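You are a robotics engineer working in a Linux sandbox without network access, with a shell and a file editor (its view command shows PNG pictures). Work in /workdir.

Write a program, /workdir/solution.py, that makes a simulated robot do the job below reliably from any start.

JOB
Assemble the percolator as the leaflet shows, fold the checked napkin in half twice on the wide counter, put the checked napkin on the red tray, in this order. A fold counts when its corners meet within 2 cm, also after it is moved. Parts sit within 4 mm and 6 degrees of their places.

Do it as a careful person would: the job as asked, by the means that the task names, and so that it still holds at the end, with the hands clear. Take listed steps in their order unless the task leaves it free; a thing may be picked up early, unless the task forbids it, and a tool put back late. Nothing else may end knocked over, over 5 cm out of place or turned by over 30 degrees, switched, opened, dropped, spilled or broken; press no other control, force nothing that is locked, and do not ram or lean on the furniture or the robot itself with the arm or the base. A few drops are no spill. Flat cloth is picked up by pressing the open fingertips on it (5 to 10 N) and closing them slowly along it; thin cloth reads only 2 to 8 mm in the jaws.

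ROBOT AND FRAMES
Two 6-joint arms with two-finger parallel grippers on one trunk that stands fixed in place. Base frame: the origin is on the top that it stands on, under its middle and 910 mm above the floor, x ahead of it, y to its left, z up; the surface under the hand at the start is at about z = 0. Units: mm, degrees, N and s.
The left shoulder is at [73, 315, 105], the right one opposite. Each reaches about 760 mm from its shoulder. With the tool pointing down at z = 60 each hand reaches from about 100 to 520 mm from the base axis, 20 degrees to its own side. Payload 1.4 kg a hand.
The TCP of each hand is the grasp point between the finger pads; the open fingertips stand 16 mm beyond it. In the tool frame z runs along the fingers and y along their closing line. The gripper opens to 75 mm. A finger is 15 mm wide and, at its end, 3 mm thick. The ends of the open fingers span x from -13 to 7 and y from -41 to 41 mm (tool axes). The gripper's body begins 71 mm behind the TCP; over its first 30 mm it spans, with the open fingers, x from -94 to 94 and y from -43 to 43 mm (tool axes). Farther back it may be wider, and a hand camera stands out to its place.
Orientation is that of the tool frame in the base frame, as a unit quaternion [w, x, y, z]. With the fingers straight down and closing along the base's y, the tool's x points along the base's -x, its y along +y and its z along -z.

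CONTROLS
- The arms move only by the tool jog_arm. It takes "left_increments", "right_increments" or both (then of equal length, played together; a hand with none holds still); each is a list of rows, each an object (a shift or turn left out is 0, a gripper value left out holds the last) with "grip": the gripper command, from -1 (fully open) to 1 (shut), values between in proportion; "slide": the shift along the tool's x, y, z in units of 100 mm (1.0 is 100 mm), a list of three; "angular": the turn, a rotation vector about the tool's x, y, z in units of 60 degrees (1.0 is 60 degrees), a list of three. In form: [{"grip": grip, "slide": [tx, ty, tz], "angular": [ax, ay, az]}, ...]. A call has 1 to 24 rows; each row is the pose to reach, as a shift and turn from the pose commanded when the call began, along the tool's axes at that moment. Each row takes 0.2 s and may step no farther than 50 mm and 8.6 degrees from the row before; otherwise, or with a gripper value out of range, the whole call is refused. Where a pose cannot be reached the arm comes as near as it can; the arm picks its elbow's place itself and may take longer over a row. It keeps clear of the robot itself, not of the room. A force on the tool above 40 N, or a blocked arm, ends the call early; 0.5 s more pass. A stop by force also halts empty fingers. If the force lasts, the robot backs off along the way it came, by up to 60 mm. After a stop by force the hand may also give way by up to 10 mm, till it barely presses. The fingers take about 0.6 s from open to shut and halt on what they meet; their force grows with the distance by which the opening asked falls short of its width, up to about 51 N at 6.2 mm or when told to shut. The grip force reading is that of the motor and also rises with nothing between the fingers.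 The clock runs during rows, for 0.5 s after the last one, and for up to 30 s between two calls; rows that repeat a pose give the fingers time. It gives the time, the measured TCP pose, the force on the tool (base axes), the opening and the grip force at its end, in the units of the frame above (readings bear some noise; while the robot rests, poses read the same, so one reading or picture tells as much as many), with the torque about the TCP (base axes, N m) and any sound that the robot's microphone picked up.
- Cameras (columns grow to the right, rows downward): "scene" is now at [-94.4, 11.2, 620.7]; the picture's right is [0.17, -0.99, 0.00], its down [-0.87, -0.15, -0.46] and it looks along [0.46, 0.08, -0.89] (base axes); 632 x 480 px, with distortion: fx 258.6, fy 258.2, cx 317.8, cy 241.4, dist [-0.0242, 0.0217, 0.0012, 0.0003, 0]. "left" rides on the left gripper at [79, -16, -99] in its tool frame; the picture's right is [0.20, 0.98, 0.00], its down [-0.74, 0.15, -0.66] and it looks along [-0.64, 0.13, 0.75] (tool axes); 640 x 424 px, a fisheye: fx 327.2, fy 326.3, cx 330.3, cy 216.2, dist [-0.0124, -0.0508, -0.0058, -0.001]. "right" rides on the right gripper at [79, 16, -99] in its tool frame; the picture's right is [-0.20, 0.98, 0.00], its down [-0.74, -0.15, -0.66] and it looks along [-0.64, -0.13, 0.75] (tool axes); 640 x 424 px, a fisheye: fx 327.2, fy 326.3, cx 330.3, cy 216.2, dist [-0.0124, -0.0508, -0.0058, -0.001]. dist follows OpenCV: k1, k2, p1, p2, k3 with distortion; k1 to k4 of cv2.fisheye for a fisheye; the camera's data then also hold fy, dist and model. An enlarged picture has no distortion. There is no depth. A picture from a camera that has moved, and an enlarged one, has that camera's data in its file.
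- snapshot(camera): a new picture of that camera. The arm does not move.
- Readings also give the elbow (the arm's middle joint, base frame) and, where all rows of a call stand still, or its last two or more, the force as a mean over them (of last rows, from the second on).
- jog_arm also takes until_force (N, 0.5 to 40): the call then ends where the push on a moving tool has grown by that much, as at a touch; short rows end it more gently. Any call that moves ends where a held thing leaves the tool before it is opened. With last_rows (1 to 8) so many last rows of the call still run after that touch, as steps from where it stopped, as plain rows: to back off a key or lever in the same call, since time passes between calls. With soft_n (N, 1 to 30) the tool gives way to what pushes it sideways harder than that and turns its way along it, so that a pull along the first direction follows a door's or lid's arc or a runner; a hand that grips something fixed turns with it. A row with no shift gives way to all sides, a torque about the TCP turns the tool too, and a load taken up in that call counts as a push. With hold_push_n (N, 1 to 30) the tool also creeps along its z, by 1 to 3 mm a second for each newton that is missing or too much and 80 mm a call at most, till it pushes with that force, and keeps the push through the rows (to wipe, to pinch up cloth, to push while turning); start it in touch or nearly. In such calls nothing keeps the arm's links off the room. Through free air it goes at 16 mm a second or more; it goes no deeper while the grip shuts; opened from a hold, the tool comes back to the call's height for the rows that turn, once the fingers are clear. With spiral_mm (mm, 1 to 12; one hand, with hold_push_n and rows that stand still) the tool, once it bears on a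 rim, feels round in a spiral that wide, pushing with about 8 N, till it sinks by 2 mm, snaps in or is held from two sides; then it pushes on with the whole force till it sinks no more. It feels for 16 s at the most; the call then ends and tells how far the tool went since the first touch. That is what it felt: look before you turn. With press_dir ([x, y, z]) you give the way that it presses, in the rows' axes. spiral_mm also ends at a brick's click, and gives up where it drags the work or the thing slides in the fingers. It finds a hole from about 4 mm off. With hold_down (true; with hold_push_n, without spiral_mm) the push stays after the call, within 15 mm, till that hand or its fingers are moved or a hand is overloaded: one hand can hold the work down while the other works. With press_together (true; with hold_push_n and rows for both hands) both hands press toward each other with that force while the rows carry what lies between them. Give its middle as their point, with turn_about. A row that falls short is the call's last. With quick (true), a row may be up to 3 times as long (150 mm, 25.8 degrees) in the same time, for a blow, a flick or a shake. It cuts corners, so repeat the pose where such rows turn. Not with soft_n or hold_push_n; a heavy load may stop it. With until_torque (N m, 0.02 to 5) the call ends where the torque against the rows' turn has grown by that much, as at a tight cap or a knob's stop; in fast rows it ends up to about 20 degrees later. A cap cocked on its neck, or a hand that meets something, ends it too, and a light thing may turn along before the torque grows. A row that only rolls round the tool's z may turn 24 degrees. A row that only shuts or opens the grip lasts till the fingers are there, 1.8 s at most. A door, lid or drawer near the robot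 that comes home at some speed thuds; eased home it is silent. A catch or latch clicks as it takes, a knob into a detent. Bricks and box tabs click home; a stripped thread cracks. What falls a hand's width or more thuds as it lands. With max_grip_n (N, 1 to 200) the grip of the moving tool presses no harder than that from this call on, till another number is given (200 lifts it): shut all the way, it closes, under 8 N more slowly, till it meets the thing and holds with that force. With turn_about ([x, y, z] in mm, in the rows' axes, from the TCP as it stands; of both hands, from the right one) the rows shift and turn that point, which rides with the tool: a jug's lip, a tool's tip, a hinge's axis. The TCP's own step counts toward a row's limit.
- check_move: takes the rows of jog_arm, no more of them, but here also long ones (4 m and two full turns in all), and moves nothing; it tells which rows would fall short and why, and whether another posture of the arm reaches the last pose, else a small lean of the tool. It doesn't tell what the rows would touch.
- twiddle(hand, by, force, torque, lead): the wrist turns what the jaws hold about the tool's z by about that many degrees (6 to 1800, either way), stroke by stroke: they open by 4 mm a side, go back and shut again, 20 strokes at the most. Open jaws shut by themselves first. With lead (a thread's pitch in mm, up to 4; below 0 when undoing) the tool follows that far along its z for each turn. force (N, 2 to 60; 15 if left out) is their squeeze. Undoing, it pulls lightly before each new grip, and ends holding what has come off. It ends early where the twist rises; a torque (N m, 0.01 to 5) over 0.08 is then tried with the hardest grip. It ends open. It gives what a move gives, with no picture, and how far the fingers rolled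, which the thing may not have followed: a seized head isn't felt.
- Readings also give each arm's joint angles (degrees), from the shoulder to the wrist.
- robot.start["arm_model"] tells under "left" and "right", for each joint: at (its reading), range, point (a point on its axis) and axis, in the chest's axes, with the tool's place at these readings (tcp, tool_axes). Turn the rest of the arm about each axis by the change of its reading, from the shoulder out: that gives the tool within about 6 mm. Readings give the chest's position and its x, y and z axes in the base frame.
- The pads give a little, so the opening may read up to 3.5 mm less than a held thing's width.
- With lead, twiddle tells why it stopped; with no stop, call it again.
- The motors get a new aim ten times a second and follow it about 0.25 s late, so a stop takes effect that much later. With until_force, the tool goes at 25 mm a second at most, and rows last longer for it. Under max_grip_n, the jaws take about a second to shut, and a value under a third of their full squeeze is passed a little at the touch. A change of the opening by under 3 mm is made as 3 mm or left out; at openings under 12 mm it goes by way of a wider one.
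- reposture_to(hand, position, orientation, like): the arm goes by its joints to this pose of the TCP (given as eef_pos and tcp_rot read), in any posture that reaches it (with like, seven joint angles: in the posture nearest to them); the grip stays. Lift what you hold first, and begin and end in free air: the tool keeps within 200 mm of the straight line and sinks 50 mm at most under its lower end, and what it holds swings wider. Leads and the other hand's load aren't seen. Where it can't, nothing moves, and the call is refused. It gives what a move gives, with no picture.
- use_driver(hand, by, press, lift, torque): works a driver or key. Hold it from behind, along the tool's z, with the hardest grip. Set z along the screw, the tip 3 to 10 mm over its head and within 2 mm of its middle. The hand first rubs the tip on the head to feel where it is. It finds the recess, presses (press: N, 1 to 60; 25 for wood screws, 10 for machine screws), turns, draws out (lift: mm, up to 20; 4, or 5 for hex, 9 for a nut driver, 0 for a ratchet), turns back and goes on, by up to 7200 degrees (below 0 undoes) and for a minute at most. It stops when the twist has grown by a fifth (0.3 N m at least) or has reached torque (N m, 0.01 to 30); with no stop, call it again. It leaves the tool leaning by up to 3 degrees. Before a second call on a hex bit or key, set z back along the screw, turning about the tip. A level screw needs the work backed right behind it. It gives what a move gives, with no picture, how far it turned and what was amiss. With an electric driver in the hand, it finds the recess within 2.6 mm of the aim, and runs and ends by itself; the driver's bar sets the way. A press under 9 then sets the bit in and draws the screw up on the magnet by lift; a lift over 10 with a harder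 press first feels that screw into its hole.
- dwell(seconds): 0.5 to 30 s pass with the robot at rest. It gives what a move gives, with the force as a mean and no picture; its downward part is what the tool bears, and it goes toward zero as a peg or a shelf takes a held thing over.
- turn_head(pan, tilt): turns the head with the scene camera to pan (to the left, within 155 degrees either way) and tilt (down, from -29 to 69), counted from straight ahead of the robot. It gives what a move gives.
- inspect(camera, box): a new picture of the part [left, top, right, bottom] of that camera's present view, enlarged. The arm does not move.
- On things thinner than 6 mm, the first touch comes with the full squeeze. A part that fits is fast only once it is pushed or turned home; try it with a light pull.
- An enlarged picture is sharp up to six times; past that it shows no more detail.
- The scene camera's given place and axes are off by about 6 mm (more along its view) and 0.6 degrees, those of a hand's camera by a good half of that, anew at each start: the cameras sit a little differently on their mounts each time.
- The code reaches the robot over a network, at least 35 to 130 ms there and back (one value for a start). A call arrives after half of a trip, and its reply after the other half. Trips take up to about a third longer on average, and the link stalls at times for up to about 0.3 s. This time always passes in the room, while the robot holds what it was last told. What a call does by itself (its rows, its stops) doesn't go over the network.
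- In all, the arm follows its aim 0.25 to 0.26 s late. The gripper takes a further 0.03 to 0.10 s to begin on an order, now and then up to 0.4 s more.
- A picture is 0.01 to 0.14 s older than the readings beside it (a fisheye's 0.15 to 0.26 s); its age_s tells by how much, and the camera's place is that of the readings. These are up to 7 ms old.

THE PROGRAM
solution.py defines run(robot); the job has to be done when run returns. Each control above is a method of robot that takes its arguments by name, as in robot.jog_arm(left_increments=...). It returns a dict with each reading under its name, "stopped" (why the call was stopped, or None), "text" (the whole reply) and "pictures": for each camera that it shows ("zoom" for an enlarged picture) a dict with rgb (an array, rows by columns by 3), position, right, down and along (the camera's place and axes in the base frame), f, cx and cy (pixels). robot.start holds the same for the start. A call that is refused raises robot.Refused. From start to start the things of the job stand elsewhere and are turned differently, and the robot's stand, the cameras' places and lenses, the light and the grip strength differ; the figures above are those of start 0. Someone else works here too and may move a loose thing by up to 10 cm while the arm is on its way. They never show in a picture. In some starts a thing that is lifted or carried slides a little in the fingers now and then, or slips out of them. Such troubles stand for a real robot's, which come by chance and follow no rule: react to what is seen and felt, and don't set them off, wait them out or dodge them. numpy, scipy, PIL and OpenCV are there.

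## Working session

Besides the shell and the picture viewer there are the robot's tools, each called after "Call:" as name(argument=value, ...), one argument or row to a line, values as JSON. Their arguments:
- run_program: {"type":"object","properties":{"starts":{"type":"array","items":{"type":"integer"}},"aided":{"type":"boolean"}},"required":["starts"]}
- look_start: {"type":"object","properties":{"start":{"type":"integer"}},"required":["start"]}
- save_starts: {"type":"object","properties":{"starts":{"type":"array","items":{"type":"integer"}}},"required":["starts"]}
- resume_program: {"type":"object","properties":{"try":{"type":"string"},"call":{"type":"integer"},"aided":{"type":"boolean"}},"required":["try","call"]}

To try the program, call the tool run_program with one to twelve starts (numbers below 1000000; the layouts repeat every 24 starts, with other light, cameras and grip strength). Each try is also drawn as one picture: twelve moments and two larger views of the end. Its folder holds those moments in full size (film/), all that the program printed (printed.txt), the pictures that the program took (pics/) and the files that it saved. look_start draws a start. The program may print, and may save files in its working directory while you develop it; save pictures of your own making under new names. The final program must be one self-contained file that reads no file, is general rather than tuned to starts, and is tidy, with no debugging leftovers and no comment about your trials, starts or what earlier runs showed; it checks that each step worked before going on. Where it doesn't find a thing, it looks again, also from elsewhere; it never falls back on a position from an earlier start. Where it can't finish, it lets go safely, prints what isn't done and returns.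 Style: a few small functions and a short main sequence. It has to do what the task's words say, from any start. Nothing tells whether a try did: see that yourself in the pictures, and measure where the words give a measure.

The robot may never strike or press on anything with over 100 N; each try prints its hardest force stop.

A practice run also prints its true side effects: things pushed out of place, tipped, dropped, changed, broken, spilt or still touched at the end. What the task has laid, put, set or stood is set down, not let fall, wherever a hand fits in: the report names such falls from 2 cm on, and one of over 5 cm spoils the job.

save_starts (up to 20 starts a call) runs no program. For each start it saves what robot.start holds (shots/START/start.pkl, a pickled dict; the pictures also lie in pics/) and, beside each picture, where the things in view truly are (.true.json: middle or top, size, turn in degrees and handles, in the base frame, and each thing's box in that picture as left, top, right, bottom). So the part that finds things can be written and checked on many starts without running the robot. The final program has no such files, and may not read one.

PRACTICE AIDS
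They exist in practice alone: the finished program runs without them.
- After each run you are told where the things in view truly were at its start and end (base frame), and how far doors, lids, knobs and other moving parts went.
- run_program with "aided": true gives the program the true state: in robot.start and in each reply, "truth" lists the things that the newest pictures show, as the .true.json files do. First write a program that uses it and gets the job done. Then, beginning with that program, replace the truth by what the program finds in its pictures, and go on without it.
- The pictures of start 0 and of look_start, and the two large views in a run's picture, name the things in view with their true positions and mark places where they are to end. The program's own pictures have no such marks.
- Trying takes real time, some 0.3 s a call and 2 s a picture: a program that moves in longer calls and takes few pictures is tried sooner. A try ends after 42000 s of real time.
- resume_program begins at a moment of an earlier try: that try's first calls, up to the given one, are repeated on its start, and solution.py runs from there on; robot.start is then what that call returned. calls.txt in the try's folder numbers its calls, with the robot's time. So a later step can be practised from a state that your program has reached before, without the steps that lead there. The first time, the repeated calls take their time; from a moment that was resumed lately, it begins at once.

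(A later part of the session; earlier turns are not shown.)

View /workdir/pics/m.png

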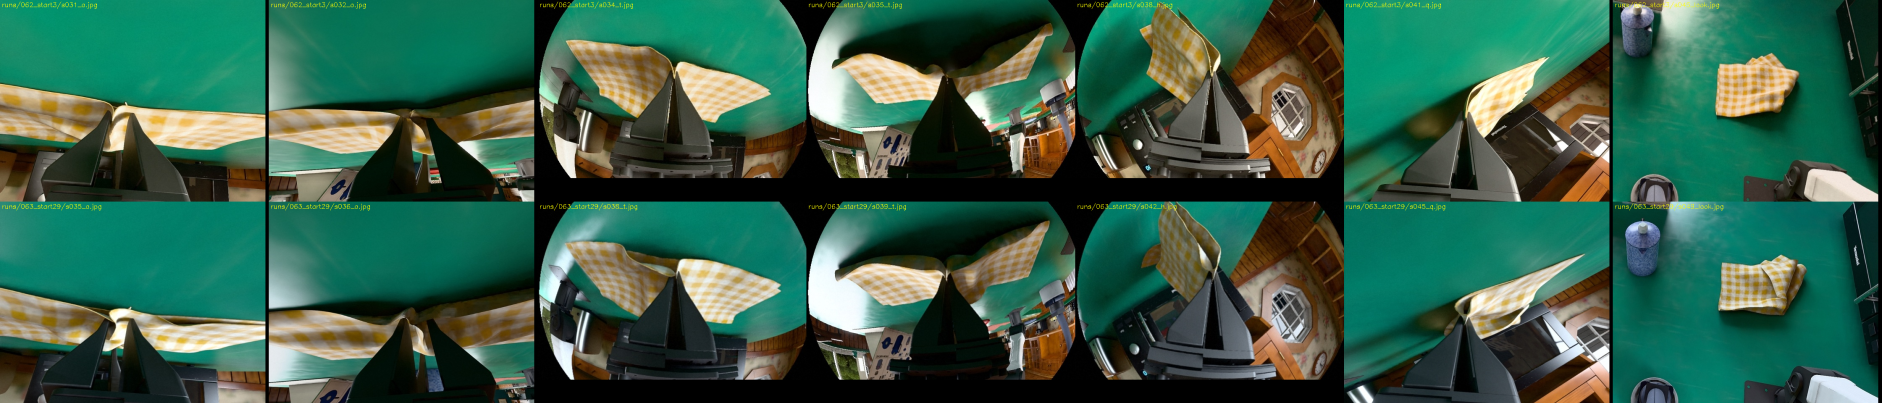

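```bash
cd /workdir && cat dev/src/a_geometry.py dev/src/b_robot.py
```

```text
"""Assemble the percolator, fold the checked napkin twice and lay it on the red tray."""
import os, pickle  # dbg
import re
from collections import namedtuple
from contextlib import suppress

import cv2
import numpy as np
from scipy.ndimage import grey_erosion, uniform_filter1d
from scipy.spatial.transform import Rotation

UP = np.array([0.0, 0.0, 1.0])
FLAT = np.array([1.0, 1.0, 0.0])


class Trouble(Exception):
    """A step went wrong in a way that may be worth another attempt."""


def attempt(step, *arguments, tries):
    """Do a step, beginning it anew after trouble."""
    for left in reversed(range(tries)):
        try:
            return step(*arguments)
        except Trouble as trouble:
            say('TROUBLE', step.__name__, trouble)  # dbg
            if not left:
                raise
            print(f'Trying again: {trouble}')


QUIET = [0]  # dbg
def say(*a):  # dbg
    with np.printoptions(precision=1, suppress=True, linewidth=200), open('asm.txt' if QUIET[0] else 'out.txt', 'a') as f:  # dbg
        print(' '.join(' '.join(f'{x:.2f}' if isinstance(x, (float, np.floating)) else str(x) for x in a).split()), file=f)  # dbg
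# ---------------------------------------------------------------- geometry

def rigid(R=np.eye(3), p=(0, 0, 0)):
    T = np.eye(4)
    T[:3, :3], T[:3, 3] = R, p
    return T


def inv(T):
    return rigid(T[:3, :3].T, -T[:3, :3].T @ T[:3, 3])


def apply(T, points):
    return np.asarray(points, float) @ T[:3, :3].T + T[:3, 3]


def rotvec(v):
    return Rotation.from_rotvec(v).as_matrix()


def turn_of(R):
    return Rotation.from_matrix(R).as_rotvec()


def about_z(degrees):
    return rotvec(UP * np.radians(degrees))


def norm(v):
    return np.linalg.norm(v, axis=-1)


def unit(v):
    return np.asarray(v, float) / np.linalg.norm(v)


def heading(v):
    return np.degrees(np.arctan2(v[1], v[0]))


def towards(degrees):
    return about_z(degrees)[:, 0]


def at_height(p, z):
    return np.array([p[0], p[1], z], float)


def shift(T, d):
    return rigid(T[:3, :3], T[:3, 3] + d)


def gap(A, B):
    """Shift and turn (base axes) that lead from pose A to pose B."""
    return np.r_[B[:3, 3] - A[:3, 3], turn_of(B[:3, :3] @ A[:3, :3].T)]


def nudge(T, d):
    return rigid(rotvec(d[3:]) @ T[:3, :3], T[:3, 3] + d[:3])


def line(A, B, step):
    d = gap(A, B)
    n = int(norm(d[:3]) / step) + 1
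    return [nudge(A, d * (i + 1) / n) for i in range(n)]


def circle(centre, radius, n=24):
    a = np.linspace(0, 2 * np.pi, n, endpoint=False)
    return np.asarray(centre, float) + radius * np.c_[np.cos(a), np.sin(a), 0 * a]


def lattice(*axes):
    return np.array(np.meshgrid(*axes, indexing='ij'), float).reshape(len(axes), -1).T


def plane(lo, hi, z, res):
    x, y = np.meshgrid(np.arange(lo[0], hi[0], res), np.arange(lo[1], hi[1], res), indexing='ij')
    return np.dstack([x, y, 0 * x + z])


TIP = np.array([-3.0, 0.0, 16.0])  # between the fingertips, in the tool frame


def tips_at(p, yaw, lean=0):
    """Tool pose with the fingertips at p, pointing down but leaning towards yaw."""
    R = Rotation.from_euler('ZY', [yaw, 180 - lean], degrees=True).as_matrix()
    return rigid(R, np.asarray(p, float) - R @ TIP)


def tilted(T, way, degrees):
    """The tool pose T, turned about its fingertips so that it points more that way."""
    R = rotvec(np.cross(way, UP) * np.radians(degrees)) @ T[:3, :3]
    return rigid(R, apply(T, TIP) - R @ TIP)


# ---------------------------------------------------------------- pictures

def sample(image, uv):
    """The image's values at the pixels uv; NaN outside it."""
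    uv = np.asarray(uv, np.float32)
    return cv2.remap(image, uv[..., 0], uv[..., 1], cv2.INTER_LINEAR,
                     borderMode=cv2.BORDER_CONSTANT, borderValue=(np.nan,) * 4)


def blur(image, sigma):
    return cv2.GaussianBlur(image.astype(np.float32), (0, 0), sigma)


class View:
    """A picture with its camera, and a mask of what is hidden by the hand or its load."""

    def __init__(self, picture):
        self.rgb = picture['rgb'].astype(np.float32)
        self.hidden = np.zeros(self.rgb.shape[:2], np.uint8)
        self.f = np.array([picture['f'], picture.get('fy', picture['f'])])
        self.centre = np.array([picture['cx'], picture['cy']])
        self.model, self.k = picture.get('model'), picture.get('dist')
        axes = np.array([picture['right'], picture['down'], picture['along']]).T
        self.pose = rigid(Rotation.from_matrix(axes).as_matrix(), picture['position'])

    @property
    def eye(self):
        return self.pose[:3, 3]

    def pixels(self, points):
        c, k = (np.asarray(points, float) - self.eye) @ self.pose[:3, :3], self.k
        if self.model == 'fisheye':
            r = np.hypot(c[..., 0], c[..., 1]) + 1e-9
            t = np.arctan2(r, c[..., 2])
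            xy = c[..., :2] * (t * np.polyval([*k[::-1], 1], np.minimum(t, 1.3) ** 2) / r)[..., None]
        else:
            xy = c[..., :2] / np.maximum(c[..., 2:], 1e-3)
            if self.model == 'radial':
                r2 = np.sum(xy * xy, -1, keepdims=True)
                p = np.array([k[3], k[2]])
                xy = xy * (np.polyval([k[4], k[1], k[0], 1], r2) + 2 * (xy @ p)[..., None]) + p * r2
        return xy * self.f + self.centre

    def box(self, points):
        """The part of the picture that holds these points."""
        uv, size = self.pixels(points), np.array(self.rgb.shape[1::-1])
        lo = np.clip(uv.min(0), 0, size - 60)
        return [int(u) for u in (*lo, *np.clip(uv.max(0), lo + 60, size))]

    def hide(self, points):
        hull = cv2.convexHull(np.clip(self.pixels(points), -3000, 3000).astype(np.int32))
        cv2.fillConvexPoly(self.hidden, hull, 1)

    def top_down(self, grid):
        """The colours at the points of a level grid; NaN where they aren't seen."""
        image = sample(np.where(self.hidden[..., None] > 0, np.float32('nan'), self.rgb), self.pixels(grid))
        d = grid - self.eye
        image[(-d[..., 2] < 0.25 * norm(d)) | (d @ self.pose[:3, 2] < 0.45 * norm(d))] = np.nan
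        return image


# ---------------------------------------------------------------- the robot

JOINTS = [0, 1, 3, 4, 5, 6]  # the joints that move
DRIFT = np.diag(np.r_[np.full(6, np.radians(0.15)), 2, 2, 2] ** 2)
FINGER = np.array([(x, y, z) for z, xs, ys in ((17.5, (7, -9), (-1, 3.5)), (-45, (8, -60), (-1.5, 20)))
                   for x in xs for y in ys])
FINGER_OUTLINES = [  # (y, z) of the open fingers' edges as the left camera sees them against the tool's plane x = 0
    np.array([(-53.9, -23.2), (-46.9, -4.7), (-44.4, 10.3), (-42.4, 23.3), (-40.9, 24.1),
              (-39.4, 23.3), (-36.7, 10.3), (-34.9, -4.7), (-33.7, -23.2)]),
    np.array([(27, -23.2), (30.7, -4.7), (35, 11.5), (41, 22.8), (43.2, 24.8),
              (44.7, 23.5), (46.7, 11.5), (49.7, -4.7), (57, -21.2)])]
HAND_BALLS = np.array([(-15, 22, -25, 24), (-15, -22, -25, 24), (-25, 30, -85, 30), (-25, -30, -85, 30),
                       (-44, 0, -125, 42), (30, 0, -120, 15), (80, 0, -114, 32)], float)


def read_pose(reply, side):
    w, x, y, z = reply[side + '_tcp_rot']
    return rigid(Rotation.from_quat([x, y, z, w]).as_matrix(), reply[side + '_eef_pos'])


class Arm:
    """One arm. Its true pose is the read one with joint offsets and a shift that are learnt from pictures."""

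    def __init__(self, rig, side):
        start = rig.robot.start
        model, chest = start['arm_model'][side], np.array(start['chest position'])
        self.rig, self.side, self.sign = rig, side, 1 if side == 'left' else -1
        self.zero, self.limits = np.radians(model['at'])[JOINTS], np.radians(model['range'])[JOINTS]
        self.points = np.array(model['point'])[JOINTS] + chest
        self.axes = np.array([unit(model['axis'][j]) for j in JOINTS])
        self.tool = rigid(Rotation.from_matrix(np.array(model['tool_axes']).T).as_matrix(), model['tcp'] + chest)
        self.base = self.points[0] * FLAT
        self.log = []  # dbg
        self.lens = View(start['pictures'][side])
        self.camera = inv(read_pose(start, side)) @ self.lens.pose
        self.offsets, self.bias, self.mount = np.zeros(6), np.zeros(3), np.zeros(3)
        self.cov = np.diag(np.r_[np.radians([1.5, 2, 2, 4, 3, 4]), 8, 8, 3] ** 2)

    def chain(self, q):
        """The tool's pose, its Jacobian and the joints' places at the angles q."""
        T, axes, points = np.eye(4), [], []
        for axis, point, angle in zip(self.axes, self.points, q - self.zero):
            axes.append(T[:3, :3] @ axis)
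            points.append(apply(T, point))
            R = rotvec(axis * angle)
            T = T @ rigid(R, point - R @ point)
        T = T @ self.tool
        return T, np.c_[np.cross(axes, T[:3, 3] - points), axes].T, np.array(points)

    def invert(self, T, q):
        weight = np.array([1, 1, 1, 200, 200, 200])
        for _ in range(40):
            now, J, _ = self.chain(q)
            e, J = gap(now, T) * weight, J * weight[:, None]
            if np.abs(e).max() < 0.05:
                break
            dq = np.linalg.solve(J.T @ J + 25 * np.eye(6), J.T @ e)
            q = q + dq * min(1, 0.4 / np.abs(dq).max())
        return q, np.abs(e).max() < 0.5

    def solve(self, T):
        """The joint readings for the true pose T, and the degrees they have to spare."""
        q, found = self.invert(shift(T, -self.bias), np.radians([self.bearing(T[:3, 3]), 25, 80, 70, 90, 0]))
        q = q - self.offsets
        return q, np.degrees(min(*(q - self.limits[:, 0]), *(self.limits[:, 1] - q))) if found else -99

    def update(self, reply):
        self.read, self.width = read_pose(reply, self.side), reply[self.side + '_width']
        self.moment = np.array(reply[self.side + '_moment'])
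        self.q = self.invert(self.read, np.radians(reply[self.side + '_joint angles'])[JOINTS])[0]

    @property
    def pose(self):
        return shift(self.chain(self.q + self.offsets)[0], self.bias)

    @property
    def tip(self):
        return apply(self.pose, TIP)

    def bearing(self, p):
        return heading(p - self.base)

    def raised(self, T, z):
        """The pose T with its tips at the height z, leaning outward by as much more as the joints need."""
        p = at_height(apply(T, TIP), z)
        for angle in np.arange(0, 90, 2):
            pose = tilted(shift(T, p - apply(T, TIP)), towards(self.bearing(p)), angle)
            if self.solve(pose)[1] > 3:
                return pose
        raise Trouble(f'the {self.side} hand cannot reach {np.round(p)}')

    def swing(self, goal):
        """A path to the goal that curves round the arm's base."""
        ends = [(self.bearing(T[:3, 3]), norm((T[:3, 3] - self.base)[:2]), T[2, 3]) for T in (self.pose, goal)]
        first, last = (about_z(-end[0]) @ T[:3, :3] for end, T in zip(ends, (self.pose, goal)))
        turn = turn_of(last @ first.T)
        return [rigid(about_z(a) @ rotvec(turn * i / 4) @ first, self.base + r * towards(a) + UP * z)
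                for i, (a, r, z) in enumerate(np.linspace(*ends, 5))][1:]

    def clearance(self, T, posts=()):
        """The room (mm) between the hand at T and its own arm or the posts (place, radius, top), and the hand as balls."""
        q, spare = self.solve(T)
        shoulder, elbow, *wrist = self.chain(q)[2][1:5]
        balls, radii = np.vstack([apply(T, HAND_BALLS[:, :3]), wrist]), np.r_[HAND_BALLS[:, 3], 45, 42]
        link = elbow - shoulder
        along = np.clip((balls - shoulder) @ link / (link @ link), 0, 1)
        room = [norm(balls - shoulder - along[:, None] * link) - 36]
        for place, radius, top in (*posts, (self.base, 58, 150)):
            room.append(np.hypot(np.maximum(norm((balls - place)[:, :2]) - radius, 0), np.maximum(balls[:, 2] - top, 0)))
        return np.min(room - radii) if spare > 2 else spare - 100, np.c_[balls, radii]

    def sensitivity(self, p):
        """How the place and turn of the hand at the point p depend on the offsets and the shift."""
        T, J, _ = self.chain(self.q + self.offsets)
        J[:3] += np.cross(J[3:].T, p - T[:3, 3]).T
        return np.c_[J, np.eye(6, 3)]

    def learn(self, p, error, sigma):
        """Kalman update with the seen error of the hand's place and turn at the point p."""
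        H, cov = self.sensitivity(p), self.cov + DRIFT
        gain = cov @ H.T @ np.linalg.inv(H @ cov @ H.T + np.diag(sigma) ** 2)
        step = gain @ error
        self.offsets, self.bias, self.cov = self.offsets + step[:6], self.bias + step[6:], cov - gain @ H @ cov

    def learn_height(self, p, z, sigma):
        self.learn(p, [0, 0, z - p[2], 0, 0, 0], [99, 99, sigma, 1, 1, 1])

    def look(self, points=None):
        """A picture of the hand's camera, enlarged on the points if there are any."""
        robot = self.rig.robot
        self.lens.pose = self.pose @ shift(self.camera, self.mount)
        if points is None:
            view = View(robot.snapshot(camera=self.side)['pictures'][self.side])
        else:
            view = View(robot.inspect(camera=self.side, box=self.lens.box(points))['pictures']['zoom'])
        view.pose = self.pose @ shift(inv(self.read) @ view.pose, self.mount)
        for sign in (-1, 1):
            view.hide(apply(self.pose, (FINGER + [0, self.width / 2, 0]) * [1, sign, 1]))
        return view

    def find_mount(self):
        """Work out where the camera sits from where it shows the fully open fingers."""
        view, mirror = self.look(), np.array([1, self.sign, 1])
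        grid = np.roll(plane((-75, -45), (75, 40), 0, 0.25), 1, -1) * mirror
        image = np.sqrt(np.nan_to_num(sample(view.rgb, view.pixels(apply(self.pose, grid)))))
        gy, gz = np.gradient(cv2.GaussianBlur(image, (0, 0), 1.5), axis=(0, 1))
        eye, rows, values = apply(inv(self.pose), view.eye), [], []
        for outline in FINGER_OUTLINES:
            score = 0
            for a, b in zip(outline, outline[1:]):
                t = unit(b - a)
                edge = np.sqrt(norm(gy * t[1] - gz * t[0])) - 0.5 * np.sqrt(norm(gy * t[0] + gz * t[1]))
                for i, j in np.round((np.linspace(a, b, 10)[1:-1] + [75, 45]) * 4).astype(int):
                    score = score + edge[i - 48:i + 49, j - 48:j + 49]
            seen = np.array(np.unravel_index(cv2.GaussianBlur(score, (0, 0), 1).argmax(), score.shape)) / 4 - 12
            ray = unit(np.r_[0, outline[4] + seen] * mirror - eye)
            rows.append(np.eye(3) - np.outer(ray, ray))
            values.append(rows[-1] @ (np.r_[0, outline[4]] * mirror - eye))
        A, b = np.vstack(rows), np.concatenate(values)
        move = np.linalg.solve(A.T @ A + 0.0025 * np.eye(3), A.T @ b)
        say('mount', self.side, move, np.abs(A @ move - b).max())  # dbg
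        if np.abs(A @ move - b).max() > 0.8:
            return False
        self.mount = self.mount + move
        return True


class Rig:
    """Both arms and the scene camera."""

    def __init__(self, robot):
        self.robot, self.clicked, self.on_cloth = robot, False, False
        self.arms = self.left, self.right = Arm(self, 'left'), Arm(self, 'right')
        self.lens = View(robot.start['pictures']['scene'])
        for arm in self.arms:
            arm.update(robot.start)

    def jog(self, rows, **options):
        """Play the rows, and tell whether all of them ran. Cloth that springs off the pads merely ends the call."""
        try:
            reply = self.robot.jog_arm(**{arm.side + '_increments': r for arm, r in rows.items()}, **options)
        except self.robot.Refused as refusal:
            say('REFUSED', str(refusal)[:200])  # dbg
            raise Trouble(str(refusal))
        for arm in self.arms:
            arm.update(reply)
        self.clicked |= bool(re.search('^heard.*(snap|click)', reply['text'], re.MULTILINE))
        notes = [l[:230] for l in reply['text'].split('\n') if 'reach' in l or 'leant' in l or l.startswith('heard')]  # dbg
        if reply['stopped'] or notes: say('NOTE', str(reply['stopped'])[:130], notes)  # dbg
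        if reply['stopped'] and not (self.on_cloth and 'left the tool' in reply['stopped']):
            raise Trouble(reply['stopped'])
        return not reply['stopped']

    def go(self, paths, step=40, turn=8, width=None, **options):
        """Lead the arms together through their true poses, by at most `step` mm and `turn` degrees a row."""
        arms = list(paths)
        origin = now = [arm.read for arm in arms]
        rows, stages = [], list(zip(*(path if isinstance(path, list) else [path] for path in paths.values())))
        for goals in stages:
            gaps = np.array([gap(T, arm.chain(arm.solve(goal)[0])[0]) for arm, T, goal in zip(arms, now, goals)])
            n = int(max(*norm(gaps[:, :3]) / step, *np.degrees(norm(gaps[:, 3:])) / turn)) + 1
            rows += [[nudge(T, d * (i + 1) / n) for T, d in zip(now, gaps)] for i in range(n)]
            now = rows[-1]
        while rows:
            batch = {arm: [jog_row(inv(origin[k]) @ row[k], width) for row in rows[:24]] for k, arm in enumerate(arms)}
            if self.jog(batch, **options):
                origin, rows = rows[:24][-1], rows[24:]
            else:
                passed = np.argmin([norm(gap(arms[0].pose, goals[0])) for goals in stages])
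                return self.go(dict(zip(arms, map(list, zip(*stages[passed:])))), step, turn, width, **options)

    def settle(self, goals, tolerance=1.5, **options):
        """Go to the goals, and make up for what the soft joints fall short by."""
        self.go(goals, **options)
        for _ in range(2):
            short = {arm: T for arm, T in goals.items()
                     if norm(gap(arm.pose, T) * [1, 1, 1, 100, 100, 100]) > tolerance}
            if short:
                self.go(short)

    def jaws(self, arm, *widths):
        self.jog({arm: [jog_row(np.eye(4), width) for width in widths]})

    def push(self, arm, force, rows, **options):
        """Press straight down with that force for so many rows."""
        self.jog({arm: [jog_row(np.eye(4), None)] * rows}, hold_push_n=force, press_dir=downward(arm), **options)

    def level(self, arms, force):
        """Rock the open, pressing hands till the fingertips of each bear about alike."""
        for arm in list(arms) * 8:
            axis = unit(np.cross(arm.pose[:3, 1], UP))
            excess = arm.moment @ axis / max(force * arm.width / 2000, 0.2)
            if abs(excess) > 0.4:
                arm.log.append(round(100 * arm.moment @ axis))  # dbg
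                goal = tilted(arm.pose, np.cross(UP, axis), np.clip(excess * abs(excess), -0.6, 0.6))
                self.jog({arm: [jog_row(inv(arm.pose) @ goal, None)] * 2},
                         hold_push_n=force, press_dir=downward(arm), hold_down=True)

    def touch(self, arm, z, force=3, rows=5):
        """Lower the fingertips on to a surface at the height z, and learn the hand's height from it."""
        self.push(arm, force, rows)
        corners = apply(arm.pose, lattice((-8, 6), (-arm.width / 2, arm.width / 2), [16]))
        say('  touch', arm.side, corners[:, 2].min() - z)  # dbg
        arm.learn_height(corners[corners[:, 2].argmin()], z, 0.3)

    def rise(self, arm, z):
        """Take the hand straight up to the height z, leaning it as far as that needs."""
        if arm.tip[2] < z:
            self.go({arm: [arm.raised(arm.pose, h) for h in np.linspace(arm.tip[2], z, 4)[1:]]}, step=25)

    def park(self):
        """Hold the hands high, out of the scene camera's way."""
        goals = {arm: tips_at(arm.base + [280, 0, 375], 0, 70) for arm in self.arms}
        self.go({arm: arm.swing(T) for arm, T in goals.items() if norm(gap(arm.pose, T)[:3]) > 30}, step=45)

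    def scene(self, xs, ys, zs=(0,)):
        """An enlarged picture of the scene camera that holds this region."""
        return View(self.robot.inspect(camera='scene', box=self.lens.box(lattice(xs, ys, zs)))['pictures']['zoom'])


def downward(*arms):
    """The way down in the tools' axes."""
    return unit(-sum(arm.pose[2, :3] for arm in arms)).tolist()


def jog_row(T, width):
    row = {'slide': (T[:3, 3] / 100).tolist(), 'angular': (np.degrees(turn_of(T[:3, :3])) / 60).tolist()}
    if width is not None:
        row['grip'] = float(1 - 2 * width / 75)
    return row
```

```bash
cd /workdir && cat dev/src/e_cloth_vision.py dev/src/f_folding.py
```

```text
# ---------------------------------------------------------------- seeing the napkin

Layers = namedtuple('Layers', 'grid cloth counter checks')


def disk(radius):
    return cv2.getStructuringElement(cv2.MORPH_ELLIPSE, (2 * round(radius) + 1,) * 2)


def layers(view, grid):
    """On a level grid: where the checked cloth shows, where the green counter does, and the checks' contrast."""
    res = grid[1, 0, 0] - grid[0, 0, 0]
    image = view.top_down(grid)
    seen = np.isfinite(image).all(-1)
    r, g, b = np.moveaxis(np.nan_to_num(image) + 4, -1, 0)
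    counter, yellow = (r < 0.7 * g) & (b < 1.1 * g) & seen, (g - b) / (g + b)
    dots = (yellow > 0.2) & (r > 0.9 * g) & (r < 1.7 * g) & (g > 50) & seen
    level = blur(g * dots, 20 / res) / (blur(dots, 20 / res) + 1e-6)
    cloth = (cv2.dilate(dots.astype(np.uint8), disk(12 / res)) > 0) & ~counter & (g > 0.7 * level) & seen
    share = blur(cloth, 12 / res) + 1e-6
    checks = (yellow - blur(yellow * cloth, 12 / res) / share) * cloth
    return Layers(grid, cloth, counter, checks / np.sqrt(blur(checks ** 2, 12 / res) / share + 1e-3))


COUNTER = plane((90, -480), (640, 90), 1, 2)


def overview(rig, grid):
    """The layers as the scene camera shows them, with the hands out of its way."""
    rig.park()
    view = rig.scene(grid[[0, -1], 0, 0], grid[0, [0, -1], 1])
    cv2.imwrite(f's{rig.robot.n:03d}_look.jpg', cv2.resize(view.rgb[..., ::-1].astype(np.uint8), (632, 480)))  # dbg
    return layers(view, grid)


def calibrate(arm, reference, sigma=0.5):
    """Match the hand camera's picture of the napkin to the scene camera's, and learn the arm's errors from it."""
    view, move = arm.look(), np.zeros(6)
    start, H = view.pose, arm.sensitivity(view.eye)
    prior = np.linalg.inv(H @ (arm.cov + DRIFT) @ H.T + np.diag([1, 1, 1, .005, .005, .005]) ** 2)
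    for scale in np.repeat((7, 4, 2, 1), 5):
        seen, rays = layers(view, reference.grid), reference.grid - view.eye
        known, both = (seen.cloth | seen.counter) & (reference.cloth | reference.counter), seen.cloth & reference.cloth
        terms = [(3 * seen.cloth, 3 * reference.cloth, known), (seen.checks, reference.checks, both)]
        A, b = prior.copy(), -prior @ move
        for mine, theirs, mask in terms[:2 if scale <= 2 else 1]:
            mine, theirs = (blur(image * mask, scale) / (blur(mask, scale) + 1e-3) for image in (mine, theirs))
            (gx, gy), error, d = np.array(np.gradient((mine + theirs) / 2, 2))[:, mask], (mine - theirs)[mask], rays[mask]
            slope = np.c_[gx, gy, -(gx * d[:, 0] + gy * d[:, 1]) / d[:, 2]]
            J = np.c_[slope, np.cross(d, slope)]
            weighted = J.T * 0.5 / scale ** 2 / ((norm(d) / 200) ** 2 + 0.5) / (1 + (error / 0.7) ** 2)
            A, b = A + weighted @ J, b + weighted @ error
        move = move + np.linalg.solve(A, b)
        view.pose = nudge(start, move)
    match = np.corrcoef(seen.checks[both], reference.checks[both])[0, 1] if both.sum() > 200 else 0
    fits = match > 0.8 or match > 0.45 and np.mean((seen.cloth == reference.cloth)[known]) > 0.91
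    if not fits or match < .6: say('cal', arm.side[0], (move * [1, 1, 1, 57, 57, 57]).round(), match, np.mean((seen.cloth == reference.cloth)[known]))  # dbg
    if fits:
        arm.learn(start[:3, 3], move, np.array([1, 1, 1, .01, .01, .01]) * sigma)
    return fits


def warm_up(rig):
    """Learn the left arm's errors from two looks at the napkin."""
    arm = rig.left
    for hand in rig.arms:
        rig.rise(hand, 200)
    reference = overview(rig, COUNTER)
    poses = [tips_at(p, arm.bearing(p) + roll, 10) for p, roll in (([300, -60, 0], 15), ([330, -20, 0], -15))]
    rig.go({arm: arm.swing(arm.raised(poses[0], 260))}, width=75)
    for T in poses:
        rig.go({arm: arm.raised(T, 170)})
        if not arm.mount.any():
            arm.find_mount()
        calibrate(arm, reference)
    rig.rise(arm, 250)


def silhouette(seen):
    """The points on the rim of the largest piece of cloth."""
    mask = cv2.morphologyEx(seen.cloth.astype(np.uint8), cv2.MORPH_OPEN, disk(1))
    rims = cv2.findContours(mask, cv2.RETR_EXTERNAL, cv2.CHAIN_APPROX_NONE)[0]
    rim = max(rims, key=cv2.contourArea, default=[])
    if len(rim) < 150:
        raise Trouble('the napkin is not in sight')
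    return seen.grid[rim[:, 0, 1], rim[:, 0, 0]] * FLAT


def corners_of(rim):
    """The near left, near right, far right and far left corner of a roughly oblong rim."""
    box = np.c_[cv2.boxPoints(cv2.minAreaRect(rim[:, :2].astype(np.float32))), np.zeros(4)]
    yaw, corners = (heading(box[1] - box[0]) + 45) % 90 - 45, []
    for angle in (135, 225, 315, 45):
        reach = rim @ towards(yaw + angle)
        corners.append(rim[reach > reach.max() - 2].mean(0) + 2 * towards(yaw + angle))
    return np.array(corners)


MAST = np.array([40.0, 0.0, 0.0])


def obstacles(rig):
    """Posts (place, radius, top) that stand for the pot, its knob, handle and spout, the mast and the microwave."""
    pot, view = find_pot(rig, LID)
    ways = circle([0, 0, 0], 1, 72)
    ring = view.top_down(np.array([pot + r * ways + UP * z for r, z in ((55, 100), (65, 100), (75, 95), (75, 80))])) + 4
    black = (ring.max(-1) < 0.6 * np.nanmedian(ring.max(-1))) & (ring[..., 0] > 0.5 * ring[..., 1])
    handle = ways[np.argmax(black.mean(0) + 0.2 * ways @ unit(pot - view.eye))]
    grid = plane((200, -700), (600, -350), 0, 2)
    red, green, _ = np.moveaxis(np.nan_to_num(rig.scene((200, 600), (-700, -350)).top_down(grid)), -1, 0)
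    level = np.log(blur(np.maximum(green - red, 0), 1) + 8)
    front = grid[0, 3 + np.clip(level[:, 6:] - level[:, :-6], 0, 1).mean(0).argmax(), 1]
    return [(pot, 44, 118), (pot, 10, 150), (pot + 65 * handle, 15, 110), (pot - 50 * handle, 10, 118),
            (MAST, 30, 600), (np.array([330, front + 45 - 5000, 0]), 5000, 300)]


# ---------------------------------------------------------------- handling the napkin

PRESS, OPENING = 9, 60  # the force of the fingertips on the cloth, and the opening that a pinch begins with
LEVEL = -1  # the tilt at which both fingers bear about alike once they press
LANDING = 275  # x of the fingertips when they have laid a fold down
ON_CLOTH = lattice(range(-30, 46, 5), [LEVEL], [0])
IN_AIR = lattice(range(-30, 51, 5), range(0, 51, 10), [0])


def slanted(arm, p, forward, lean, tilt, skew):
    """The pose with the tips at p that closes along `forward`, leans towards the other hand and tilts forward."""
    return tilted(tips_at(p, heading(forward) - 90 * arm.sign + skew, lean), forward, tilt)


def plan_hands(points, forward, wishes, stances, posts):
    """For both hands, the stances (lean, tilt, skew) nearest to the wished ones that leave them room; and that room."""
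    rooms, bodies, costs = [], [], []
    for arm, p in points.items():
        room, body = zip(*(arm.clearance(slanted(arm, p, forward, *stance), posts) for stance in stances))
        rooms.append(np.array(room))
        bodies.append(np.array(body))
        costs.append(np.sum(((stances - wishes[arm]) / [20, 15, 12]) ** 2, 1) + 0.5 * np.maximum(15 - rooms[-1], 0))
    a, b = bodies[0][:, None, :, None], bodies[1][:, None]
    apart = np.min(norm(a[..., :3] - b[..., :3]) - a[..., 3] - b[..., 3], (2, 3)) - 40
    i, j = np.unravel_index(np.argmin(costs[0][:, None] + costs[1] + 0.5 * np.maximum(30 - apart, 0)), apart.shape)
    return dict(zip(points, stances[[i, j]])), min(rooms[0][i], rooms[1][j], apart[i, j])


def motion(centre, move, angle):
    """A level motion that turns things about the centre and shifts them."""
    return rigid(about_z(angle), centre + move) @ rigid(p=-centre)


class Napkin:
    """Where the napkin lies, and the ways of sliding it."""

    def __init__(self, rig):
        self.rig = rig
        self.posts = self.seen = self.rim = self.corners = None

    def look(self, near=None):
        """Find the napkin, on the counter's right part or near a given place, and what stands round it."""
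        self.seen = overview(self.rig, COUNTER if near is None else plane(near - 200, near + 200, 1, 2))
        self.rim = silhouette(self.seen)
        self.corners = corners_of(self.rim)
        self.C = report(self)  # dbg

    @property
    def middle(self):
        return self.corners.mean(0)

    @property
    def forward(self):
        near_left, near_right, far_right, far_left = self.corners
        return unit(far_left - near_left + far_right - near_right)

    @property
    def sides(self):
        """The napkin's lengths away from the robot and across."""
        edges = norm(self.corners - np.roll(self.corners, 1, 0))
        return np.array([edges[::2].mean(), edges[1::2].mean()])

    def edge(self, p, way):
        """The point where the napkin ends, going that way from p."""
        offsets = self.rim - p
        reach = offsets[np.abs(offsets @ np.cross(way, UP)) < 25] @ way
        return p + way * np.median(reach[reach > 0])

    def check(self, arms, sigma):
        if not all(calibrate(arm, self.seen, sigma) for arm in arms):
            raise Trouble('the napkin is not where it was seen')

    def approach(self, arm, p, yaws, motions, width):
        """Press the open fingers on the cloth at p, in the pose that leaves the hand most room during the motions."""
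        rig, poses = self.rig, [tips_at(p, yaw, lean) for yaw in yaws for lean in (0, -15, 15, -30, 30)]
        rooms = [min(arm.clearance(M @ T, self.posts)[0] for M in [rigid(p=UP * 30), *motions]) for T in poses]
        best = np.argmax(np.minimum(rooms, 20) - [60 * T[2, 2] - 0.02 * arm.solve(T)[1] for T in poses])
        say('  approach', arm.side, p[:2], yaws[best // 5], best % 5, rooms[best])  # dbg
        if rooms[best] < -10:
            raise Trouble('there is no room for the hand')
        rig.go({arm: arm.swing(arm.raised(poses[best], 210))}, width=width)
        rig.go({arm: arm.raised(poses[best], 110)})
        self.check([arm], 3)
        rig.go({arm: arm.raised(poses[best], 55)}, step=25)
        rig.settle({arm: shift(poses[best], UP * 22)}, 2, step=25)
        rig.push(arm, PRESS, 10)

    def slide(self, arm, p, motions, yaws=np.arange(0, 360, 15)):
        """Press on the cloth at p and take it through the motions; its layers keep their places on each other."""
        self.approach(arm, p, yaws, [np.eye(4), *motions[::-3]], 75)
        arm.log = []  # dbg
        first = arm.pose
        for M in [*motions, motions[-1]]:
            self.rig.level([arm], PRESS)
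            step = motion(arm.tip, (apply(M @ first, TIP) - arm.tip) * FLAT, np.degrees(gap(arm.pose, M @ first)[5]))
            self.rig.go({arm: step @ arm.pose}, 12, 5, hold_push_n=PRESS, press_dir=downward(arm), hold_down=True)
        say('  slid', (gap(first, arm.pose) * [1, 1, 1, 57, 57, 57])[[0, 1, 5]].round(), len(arm.log))  # dbg
        self.rig.go({arm: shift(arm.pose, UP * 45)}, step=15)
        self.rig.rise(arm, 200)


class Folding:
    """Folds the napkin by pinching it up along its middle with both hands and laying it down doubled."""

    def __init__(self, napkin):
        self.rig, self.napkin = napkin.rig, napkin

    def grips(self, inset, ahead):
        """The points near the middle of the left and right edge at which the hands pinch."""
        napkin = self.napkin
        across = unit([1, -1, -1, 1] @ napkin.corners)
        middle = napkin.middle + napkin.forward * ahead
        return {arm: napkin.edge(middle, across * arm.sign) - across * arm.sign * inset for arm in self.rig.arms}

    def route(self, grips, forward, stances, steps):
        """The hands' poses at each step (ahead, height, tilt) from the grip points, each planned from the one before."""
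        paths = {arm: [] for arm in grips}
        for ahead, height, tilt in steps:
            points = {arm: p + forward * ahead + UP * height for arm, p in grips.items()}
            wishes = {arm: (stances[arm][0], tilt, 0) for arm in grips}
            stances, room = plan_hands(points, forward, wishes, IN_AIR, self.napkin.posts)
            if room < 8: say('  tight', ahead, height, *stances.values(), room)  # dbg
            for arm in grips:
                paths[arm].append(slanted(arm, points[arm], forward, *stances[arm]))
        return paths

    def descend(self, grips, stances, opening):
        """Bring the open hands just over the grip points, checking on the way that they see the napkin where it was."""
        rig, forward = self.rig, self.napkin.forward
        paths = self.route(grips, forward, stances, [(0, 80, 0), (0, 130, 0), (0, 240, 30)])
        low = {arm: slanted(arm, grips[arm], forward, *stances[arm]) for arm in grips}
        rig.go({arm: arm.swing(path[2]) for arm, path in paths.items()}, width=75)
        rig.go({arm: path[1] for arm, path in paths.items()})
        for arm in grips:
            if not arm.mount.any():
                arm.find_mount()
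        self.napkin.check(grips, 0.5)
        rig.go({arm: [paths[arm][0], shift(low[arm], UP * 30)] for arm in grips}, step=25, width=opening)
        self.napkin.check(grips, 0.5)
        rig.settle({arm: shift(T, UP * 10) for arm, T in low.items()}, 1.2, step=25)
        return low

    def pinch(self, opening, press_till):
        """Press the fingertips on the cloth, gather a ridge between them, and shut them on it."""
        rig, arms = self.rig, self.rig.arms
        for arm in arms:
            arm.log = []  # dbg
            rig.push(arm, PRESS, 8, hold_down=True)
        for width in range(opening - 12, max(press_till, 12) - 1, -12):
            rig.level(arms, PRESS)
            for arm in arms: arm.log.append(0)  # dbg
            rig.jog(dict.fromkeys(arms, [jog_row(np.eye(4), width + more) for more in (8, 4, 0, 0)]),
                    hold_push_n=PRESS, press_dir=downward(*arms), hold_down=True)
        say('level', *[str(a.log).replace(',', '') for a in arms]); [close(a, 'o') for a in arms]  # dbg
        if press_till:
            for arm in arms:
                rig.push(arm, 1, 10)
        options = {} if press_till else dict(hold_push_n=PRESS, press_dir=downward(*arms))
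        while not rig.jog(dict.fromkeys(arms, [jog_row(np.eye(4), 0)] * 3), **options):
            pass
        say('pinch', *[arm.width for arm in arms])  # dbg
        if min(arm.width for arm in arms) < 1:
            raise Trouble('the fingers catch no cloth')

    def let_go(self):
        """Raise the upper fingers of the tilted hands off the crease, and draw the lower ones out from under it."""
        rig = self.rig
        opened = {arm: shift(arm.pose, 18 * arm.pose[:3, 1] * np.sign(arm.pose[2, 1])) for arm in rig.arms}
        rig.go(opened, step=8, width=38)
        rig.go({arm: [shift(T, d) for d in ([-25, 0, 10], [-35, 0, 30], [10, 0, 150])] for arm, T in opened.items()}, step=15)

    def landing(self):
        """The place between the pot and the microwave where a fold is laid down."""
        pot, (wall, radius, _) = self.napkin.posts[0][0], self.napkin.posts[-1]
        return np.array([LANDING, min((pot[1] - 44 + wall[1] + radius) / 2, -150), 0])

    def fold(self, inset, ahead, opening, press_till, stretch=8):
        rig, napkin = self.rig, self.napkin
        grips, forward, hang = self.grips(inset, ahead), napkin.forward, napkin.sides[0] / 2 - 10
        stances, room = plan_hands(grips, forward, dict.fromkeys(grips, (0, LEVEL, 0)), ON_CLOTH, napkin.posts)
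        say('stances', *stances.values(), room)  # dbg
        low = self.descend(grips, stances, opening)
        self.pinch(opening, press_till)
        apart = {arm: np.cross(UP, forward) * arm.sign * stretch / 2 for arm in grips}
        grips = {arm: p + apart[arm] for arm, p in grips.items()}
        rig.go({arm: shift(T, UP * 55 + apart[arm]) for arm, T in low.items()}, step=15)
        tent(napkin)  # dbg
        rig.go(self.route(grips, forward, stances, [(0, 70, 0), (0, 110, 10), (0, hang + 20, 30)]), step=15)
        half = norm(np.subtract(*grips.values())) / 2
        ends = {arm: self.landing() + [0, arm.sign * half, 0] for arm in grips}
        way = [(hang + 45, hang + 20, 40), (hang + 25, hang, 40), (hang - 20, hang - 20, 40), (hang - 60, hang - 52, 40), (10, 20, 45), (0, 13, 45)]
        paths = self.route(ends, towards(0), stances, way)
        rig.go({arm: path[0] for arm, path in paths.items()}, step=15)
        hung(napkin)  # dbg
        rig.go({arm: path[1:] for arm, path in paths.items()}, step=15)
        laid(napkin)  # dbg
        self.let_go()

    def turn(self):
        """Turn the doubled napkin to the left till its long sides point away from the robot."""
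        napkin = self.napkin
        for _ in range(5):
            length, width = napkin.sides
            angle, move = 96 * (length < width) - heading(napkin.forward), self.landing() + [45, 0, 0] - napkin.middle
            say('turn', angle, move)  # dbg
            if abs(angle) < 10 and norm(move) < 40:
                return
            napkin.slide(self.rig.right, napkin.middle,
                         [motion(napkin.middle, move * f, angle * f) for f in np.linspace(0.1, 1, 10)], np.array([0, 180]) - angle + 90)
            napkin.look()
        raise Trouble('the napkin does not turn')
```

```bash
cd /workdir && cat dev/src/g_delivery.py dev/src/z_main.py dev/m_lib.py dev/m_k6.py f2.sh dev/build.py
```

```text
# ---------------------------------------------------------------- the way to the tray

HALF = 90  # half the side of the twice folded napkin
POSES = np.stack(np.meshgrid(np.arange(100, 410, 10), np.arange(-340, 300, 10), np.arange(20, 230, 6), indexing='ij'), -1)
STEPS = lattice(*[(-1, 0, 1)] * 3).astype(int)


def square_room(poses, posts):
    """The room between the posts and the folded napkin at the poses (x, y, heading)."""
    room = np.inf
    for place, radius, _ in posts:
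        d = (place[0] - poses[..., 0] + 1j * (place[1] - poses[..., 1])) * np.exp(-1j * np.radians(poses[..., 2]))
        dx, dy = np.abs(d.real) - HALF, np.abs(d.imag) - HALF
        room = np.minimum(room, np.hypot(np.maximum(dx, 0), np.maximum(dy, 0)) + np.minimum(np.maximum(dx, dy), 0) - radius)
    return room


def tightness(room):
    return 1 + (np.maximum(25 - room, 0) / 8) ** 2


def pull_cost(poses, tray, posts, base):
    """How bad it is to pull the napkin straight ahead from these poses on to the tray."""
    angle, places = np.radians(poses[..., 2]), poses * FLAT
    ways = np.stack([np.cos(angle), np.sin(angle), 0 * angle], -1)
    ahead, aside = np.sum((tray[:3, 3] - places) * ways, -1), np.cross(ways, tray[:3, 3] - places)[..., 2]
    rooms = [square_room(poses + ways * ahead[..., None] * f, posts) for f in np.linspace(0, 1, 10)]
    cramped = np.maximum(195 - norm(places + ways * HALF / 2 - base), 0) + np.maximum(15 - off_tray(tray, places + ways * (HALF + 20)), 0)
    return 2 * np.abs(ahead) / 10 * np.mean(tightness(np.array(rooms)), 0) + (aside / 8) ** 2 + cramped + 1e3 * ((ahead < 0) | (poses[..., 2] > 100))


def plan_lane(pose, tray, posts, base):
    """The poses (x, y, heading) through which the napkin slides to where it is best pulled on to the tray."""
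    square = lattice(*[np.linspace(-TRAY_HALF, TRAY_HALF, 9)] * 2, [0])
    rim = [(p, -10, 0) for p in apply(tray, square[np.abs(square).max(1) == TRAY_HALF])]
    costs, stop = tightness(square_room(POSES, posts + rim)), pull_cost(POSES, tray, posts, base)
    to_go, lengths = stop, 0.5 * norm(STEPS)
    for _ in range(90):
        to_go = np.minimum(stop, costs + grey_erosion(to_go, structure=-lengths.reshape(3, 3, 3), mode='nearest'))
    index, path = np.unravel_index(norm(POSES - pose).argmin(), stop.shape), [pose]
    while to_go[index] < stop[index] - 4 * (len(path) == 1):
        options = np.clip(index + STEPS, 0, np.array(stop.shape) - 1)
        index = tuple(options[np.argmin(to_go[tuple(options.T)] + lengths)])
        path.append(POSES[index])
    return uniform_filter1d(np.array(path + path[-1:] * 2, float), 5, axis=0, mode='nearest') if path[1:] else []


class Delivery:
    """Takes the folded napkin to the tray. It stays lying all the way, as its layers would slip if it hung."""

    def __init__(self, napkin):
        self.rig, self.napkin = napkin.rig, napkin
        self.heading, self.tray = 180, None  # the way that the second crease faces

    def look(self, near):
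        """Find the napkin, and which of its sides is the second crease."""
        self.napkin.look(near)
        self.heading += (heading(self.napkin.forward) - self.heading + 45) % 90 - 45

    def stage(self):
        """Slide the napkin round the pot, crease first, till it lies before the tray."""
        rig, napkin = self.rig, self.napkin
        posts = [napkin.posts[0], (MAST, 30, 0), napkin.posts[-1]]
        posts += [(arm.base + [0, y, 0], 50 - abs(y) / 4, 0) for arm in rig.arms for y in (-65, 0, 65)]
        for _ in range(10):
            pose = at_height(napkin.middle, self.heading)
            path = plan_lane(pose, self.tray, posts, rig.left.base)
            if len(path) < 5:
                return
            arm = rig.right if pose[1] < -120 else rig.left
            reach = np.maximum(norm((path - pose) * FLAT) / 170, (path[:, 1] + 170) / 100 * (arm is rig.right))
            path = path[np.maximum.accumulate(reach) < 1]
            say('lane', pose.round(), path[-1].round(), square_room(path, posts).min())  # dbg
            napkin.slide(arm, napkin.middle, [motion(napkin.middle, (step - pose) * FLAT, step[2] - pose[2]) for step in path])
            self.heading += 0.85 * (path[-1, 2] - pose[2])
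            self.look(path[-1] * FLAT)
        raise Trouble('the napkin does not get to the tray')

    def pull(self):
        """Pin the napkin behind its crease, roll the crease up against that finger, and draw it over the tray's rim."""
        rig, napkin, arm, way = self.rig, self.napkin, self.rig.left, towards(self.heading)
        pin = napkin.edge(napkin.middle, way) - way * 42
        move = (self.tray[:3, 3] - napkin.middle) * FLAT
        napkin.approach(arm, pin + way * OPENING / 2, self.heading + np.array([-90, 90]),
                        [rigid(p=way * d + UP * 35) for d in (-30, 50, 130)], OPENING)
        close(arm, 'g')  # dbg
        rows = [jog_row(inv(arm.pose) @ shift(arm.pose, way * (max(width, 8) - OPENING) / 2), width)
                for width in (*range(OPENING, 12, -4), 0, 0, 0)]
        try:
            rig.jog({arm: rows}, hold_push_n=PRESS, press_dir=downward(arm))
        except Trouble:
            rig.jaws(arm, 0, 0)
        say('rolled', arm.width); close(arm, 'g')  # dbg
        if arm.width > 1:
            held = arm.pose
            rig.go({arm: shift(held, UP * 40)}, step=10)
            moves = [way * (move @ way) * f for f in (0.1, 0.3, 0.5, 0.7)] + [move]
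            rig.go({arm: [arm.raised(shift(held, d), 35) for d in moves]}, step=8)
            rig.go({arm: arm.raised(shift(held, move), TRAY_FLOOR + 10)}, step=8)
            shot(rig, 'x'); close(arm, 'g')  # dbg
        rig.jaws(arm, 20, 40, 60)
        rig.rise(arm, 200)
        self.look(self.tray[:3, 3] * FLAT)

    def tidy(self):
        """Slide the napkin clear of the tray's rim."""
        napkin = self.napkin
        for _ in range(3):
            say('tidy', off_tray(self.tray, napkin.rim).max())  # dbg
            if off_tray(self.tray, napkin.rim).max() < -12:
                return
            move = (self.tray[:3, 3] - napkin.middle) * FLAT
            angle = (heading(self.tray[:3, 0]) - self.heading + 45) % 90 - 45
            napkin.slide(self.rig.left, at_height(napkin.middle, TRAY_FLOOR),
                         [motion(napkin.middle, move * f, angle * f) for f in np.linspace(0.2, 1, 5)])
            self.look(self.tray[:3, 3] * FLAT)

    def run(self):
        self.look(self.napkin.middle)
        self.tray = find_tray(self.rig.scene((110, 620), (90, 640), (0, 20)))
        self.stage()
        self.pull()
        self.tidy()


# ---------------------------------------------------------------- the job

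def run(robot):
    robot = Log(robot)  # dbg
    rig = Rig(robot)
    napkin = Napkin(rig)
    folding = Folding(napkin)
    try:
        warm_up(rig)
        Assembly(rig).run()
        keep(rig)  # dbg
        napkin.look()
        napkin.posts = obstacles(rig)
        rig.on_cloth = True
        folding.fold(16, 0, 50, 26)
        napkin.look()
        folding.turn()
        keep(rig)  # dbg
        folding.fold(28, 0, 66, 0)
        napkin.look()
        keep(rig)  # dbg
        Delivery(napkin).run()
    except Trouble as trouble:
        QUIET[0] = 0; say('FAILED', trouble)
def nap(rig):
    t = [t for t in rig.robot.truth if t['name'] == 'checked napkin']
    return (np.array(t[0]['own_corners']), {k: v for k, v in t[0].items() if k not in ('name', 'own_corners', 'box')}) if t else (None, None)
def start_no(): return int(os.getcwd().split('start')[-1].split('_')[0])
def variant(): return start_no() // 24
def shot(rig, tag, full=False):
    v = rig.scene((110, 600), (-460, 60)); C, t = nap(rig)
    if tag != 'x': cv2.imwrite(f's{rig.robot.n:03d}_{tag}.jpg', cv2.resize(v.rgb[..., ::-1].astype(np.uint8), (632, 480)))
    if C is not None and tag == 'look': say(tag, str(C.astype(int).tolist()).replace(' ', ''), norm(C - np.roll(C, -1, 0)).round(), norm(C[:2] - C[2:]).round(), 'z', t['top_z'], '#', rig.robot.n)
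    return v
def hand(arm, tag):
    cv2.imwrite(f's{arm.rig.robot.n:03d}_{tag}.jpg', arm.look().rgb[..., ::-1].astype(np.uint8))
def keep(rig): pickle.dump(([(a.offsets, a.bias, a.mount, a.cov) for a in rig.arms], dict(rig.robot.start)), open(f'/workdir/dev/cal_{start_no()}.pkl', 'wb'))
def resume(robot):
    cal, start = pickle.load(open(f'/workdir/dev/cal_{start_no()}.pkl', 'rb')); log = Log(robot); now = log.start; log.start = start; rig = Rig(log)
    for a, c in zip(rig.arms, cal): a.offsets, a.bias, a.mount, a.cov = c; a.update(now)
    return rig
def close(arm, tag):
    v = arm.look(apply(arm.pose, lattice((-30, 50), (-60, 60), (-10, 20)))); cv2.imwrite(f's{arm.rig.robot.n:03d}_{tag}.jpg', cv2.resize(v.rgb[..., ::-1].astype(np.uint8), (632, 480)))
def run_no(): return int(os.path.basename(os.getcwd().split('_start')[0]))
def report(N):
    C, t = nap(N.rig)
    if C is None: say('look', N.middle[:2].round(), N.sides.round(), '#', N.rig.robot.n); return
    D = norm(C[:, None] - C); f = N.forward; rel = (C - C.mean(0)) @ np.c_[f, np.cross(UP, f)]
    say('look', N.middle[:2].round(), round(heading(f)), N.sides.round(), 'gaps', *[round(d) for d in D[np.triu_indices(4, 1)] if d < 200], str(rel.round().astype(int).tolist()).replace(' ', '') if D.max() < 200 else str(np.round((C[np.argsort(C[:, 2])[::-1]][[0]] * 0 + C[[2, 3] if D[1, 2] < 200 else [1, 3]] - C[[1, 0] if D[1, 2] < 200 else [0, 2]]) @ np.c_[f, np.cross(UP, f)]).astype(int).tolist()).replace(' ', '') * int(np.sort(D[0])[1] < 200), 'z', round(t['top_z']), '#', N.rig.robot.n)
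    return C
def setup(robot):
    global LID
    rig = Rig(Log(robot)); warm_up(rig); napkin = Napkin(rig); napkin.look()
    LID, keepit = POT, LID; napkin.posts = obstacles(rig); LID = keepit
    return rig, napkin
def quiet(f, *a):
    QUIET[0] = 1
    try: return f(*a)
    finally: QUIET[0] = 0
def tent(N):
    rig = N.rig; [hand(a, 't') for a in rig.arms]; C = nap(rig)[0]
    if C is None or N.C is None: return
    second = N.sides[1] < 250; pairs = [(rig.left, 0, 1), (rig.left, 3, 2)] if second else [(rig.right, 1, 2), (rig.left, 0, 3)]
    say('tent', *[f'{norm(C[j] - a.tip):.0f}-{norm(C[i] - a.tip):.0f}' for a, i, j in pairs], 'z', *[round(a.tip[2]) for a in rig.arms], '#', rig.robot.n)
def laid(N):
    rig = N.rig; close(rig.left, 'q'); C = nap(rig)[0]
    if C is not None and N.sides[1] < 250: say('laid', C.mean(0)[:2].round(), str((C - C.mean(0))[:, :2].round().astype(int).tolist()).replace(' ', ''), *[a.tip.round() for a in rig.arms])
def hung(N):
    rig = N.rig
    if N.sides[1] > 250: return
    hand(rig.left, 'h'); C = nap(rig)[0]
    if C is not None: say('hung', str((C - rig.left.tip).round().astype(int).tolist()).replace(' ', ''), round(rig.left.tip[2]))
def run(robot):
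    rig = resume(robot); rig.on_cloth = True; napkin = Napkin(rig); quiet(napkin.look); napkin.posts = obstacles(rig)
    try: Folding(napkin).fold(*{3: (24, 9, 52, 0), 29: (24, 9, 52, 0), 42: (24, 9, 52, 0)}[start_no()]); napkin.look()
    except Trouble as t: say('FAILED', t)
#!/bin/bash
# f2.sh dirs... : logs and fold-2 pictures
for d in "$@"; do echo "= $d"; grep -v -E "${V:-^stances|^level|^mount}" $d/out.txt | cut -c1-130; done
python3 montage.py pics/m.png 7 0.42 $(for d in "$@"; do ls $d/s[0-9]*.jpg | grep -E '_[othq].jpg|look' | grep -A1 -E '_[othq].jpg' | grep -v '^--' | tail -7; done)
import sys,glob,re
final='--final' in sys.argv; extra=[a for a in sys.argv[1:] if a.endswith('.py')]
files=sorted(glob.glob('/workdir/dev/src/[a-y]_*.py'))+([] if final else ['/workdir/dev/m_lib.py'])+(extra or ['/workdir/dev/src/z_main.py'])
s=''.join(open(f).read() for f in files)
if final: s=''.join(l for l in s.splitlines(True) if not l.rstrip().endswith('# dbg'))
open('/workdir/solution.py','w').write(s); compile(s,'solution.py','exec'); print(len(s.splitlines()),'lines')

import dis,builtins,types
g={}; exec(compile(s,'solution.py','exec'),g)
def walk(c):
    for i in dis.get_instructions(c):
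        if i.opname=='LOAD_GLOBAL' and i.argval not in g and not hasattr(builtins,i.argval): print('UNDEFINED',i.argval,c.co_name); globals()['bad']=1
    for k in c.co_consts:
        if isinstance(k,types.CodeType): walk(k)
bad=0; walk(compile(s,'solution.py','exec')); sys.exit(bad)
```

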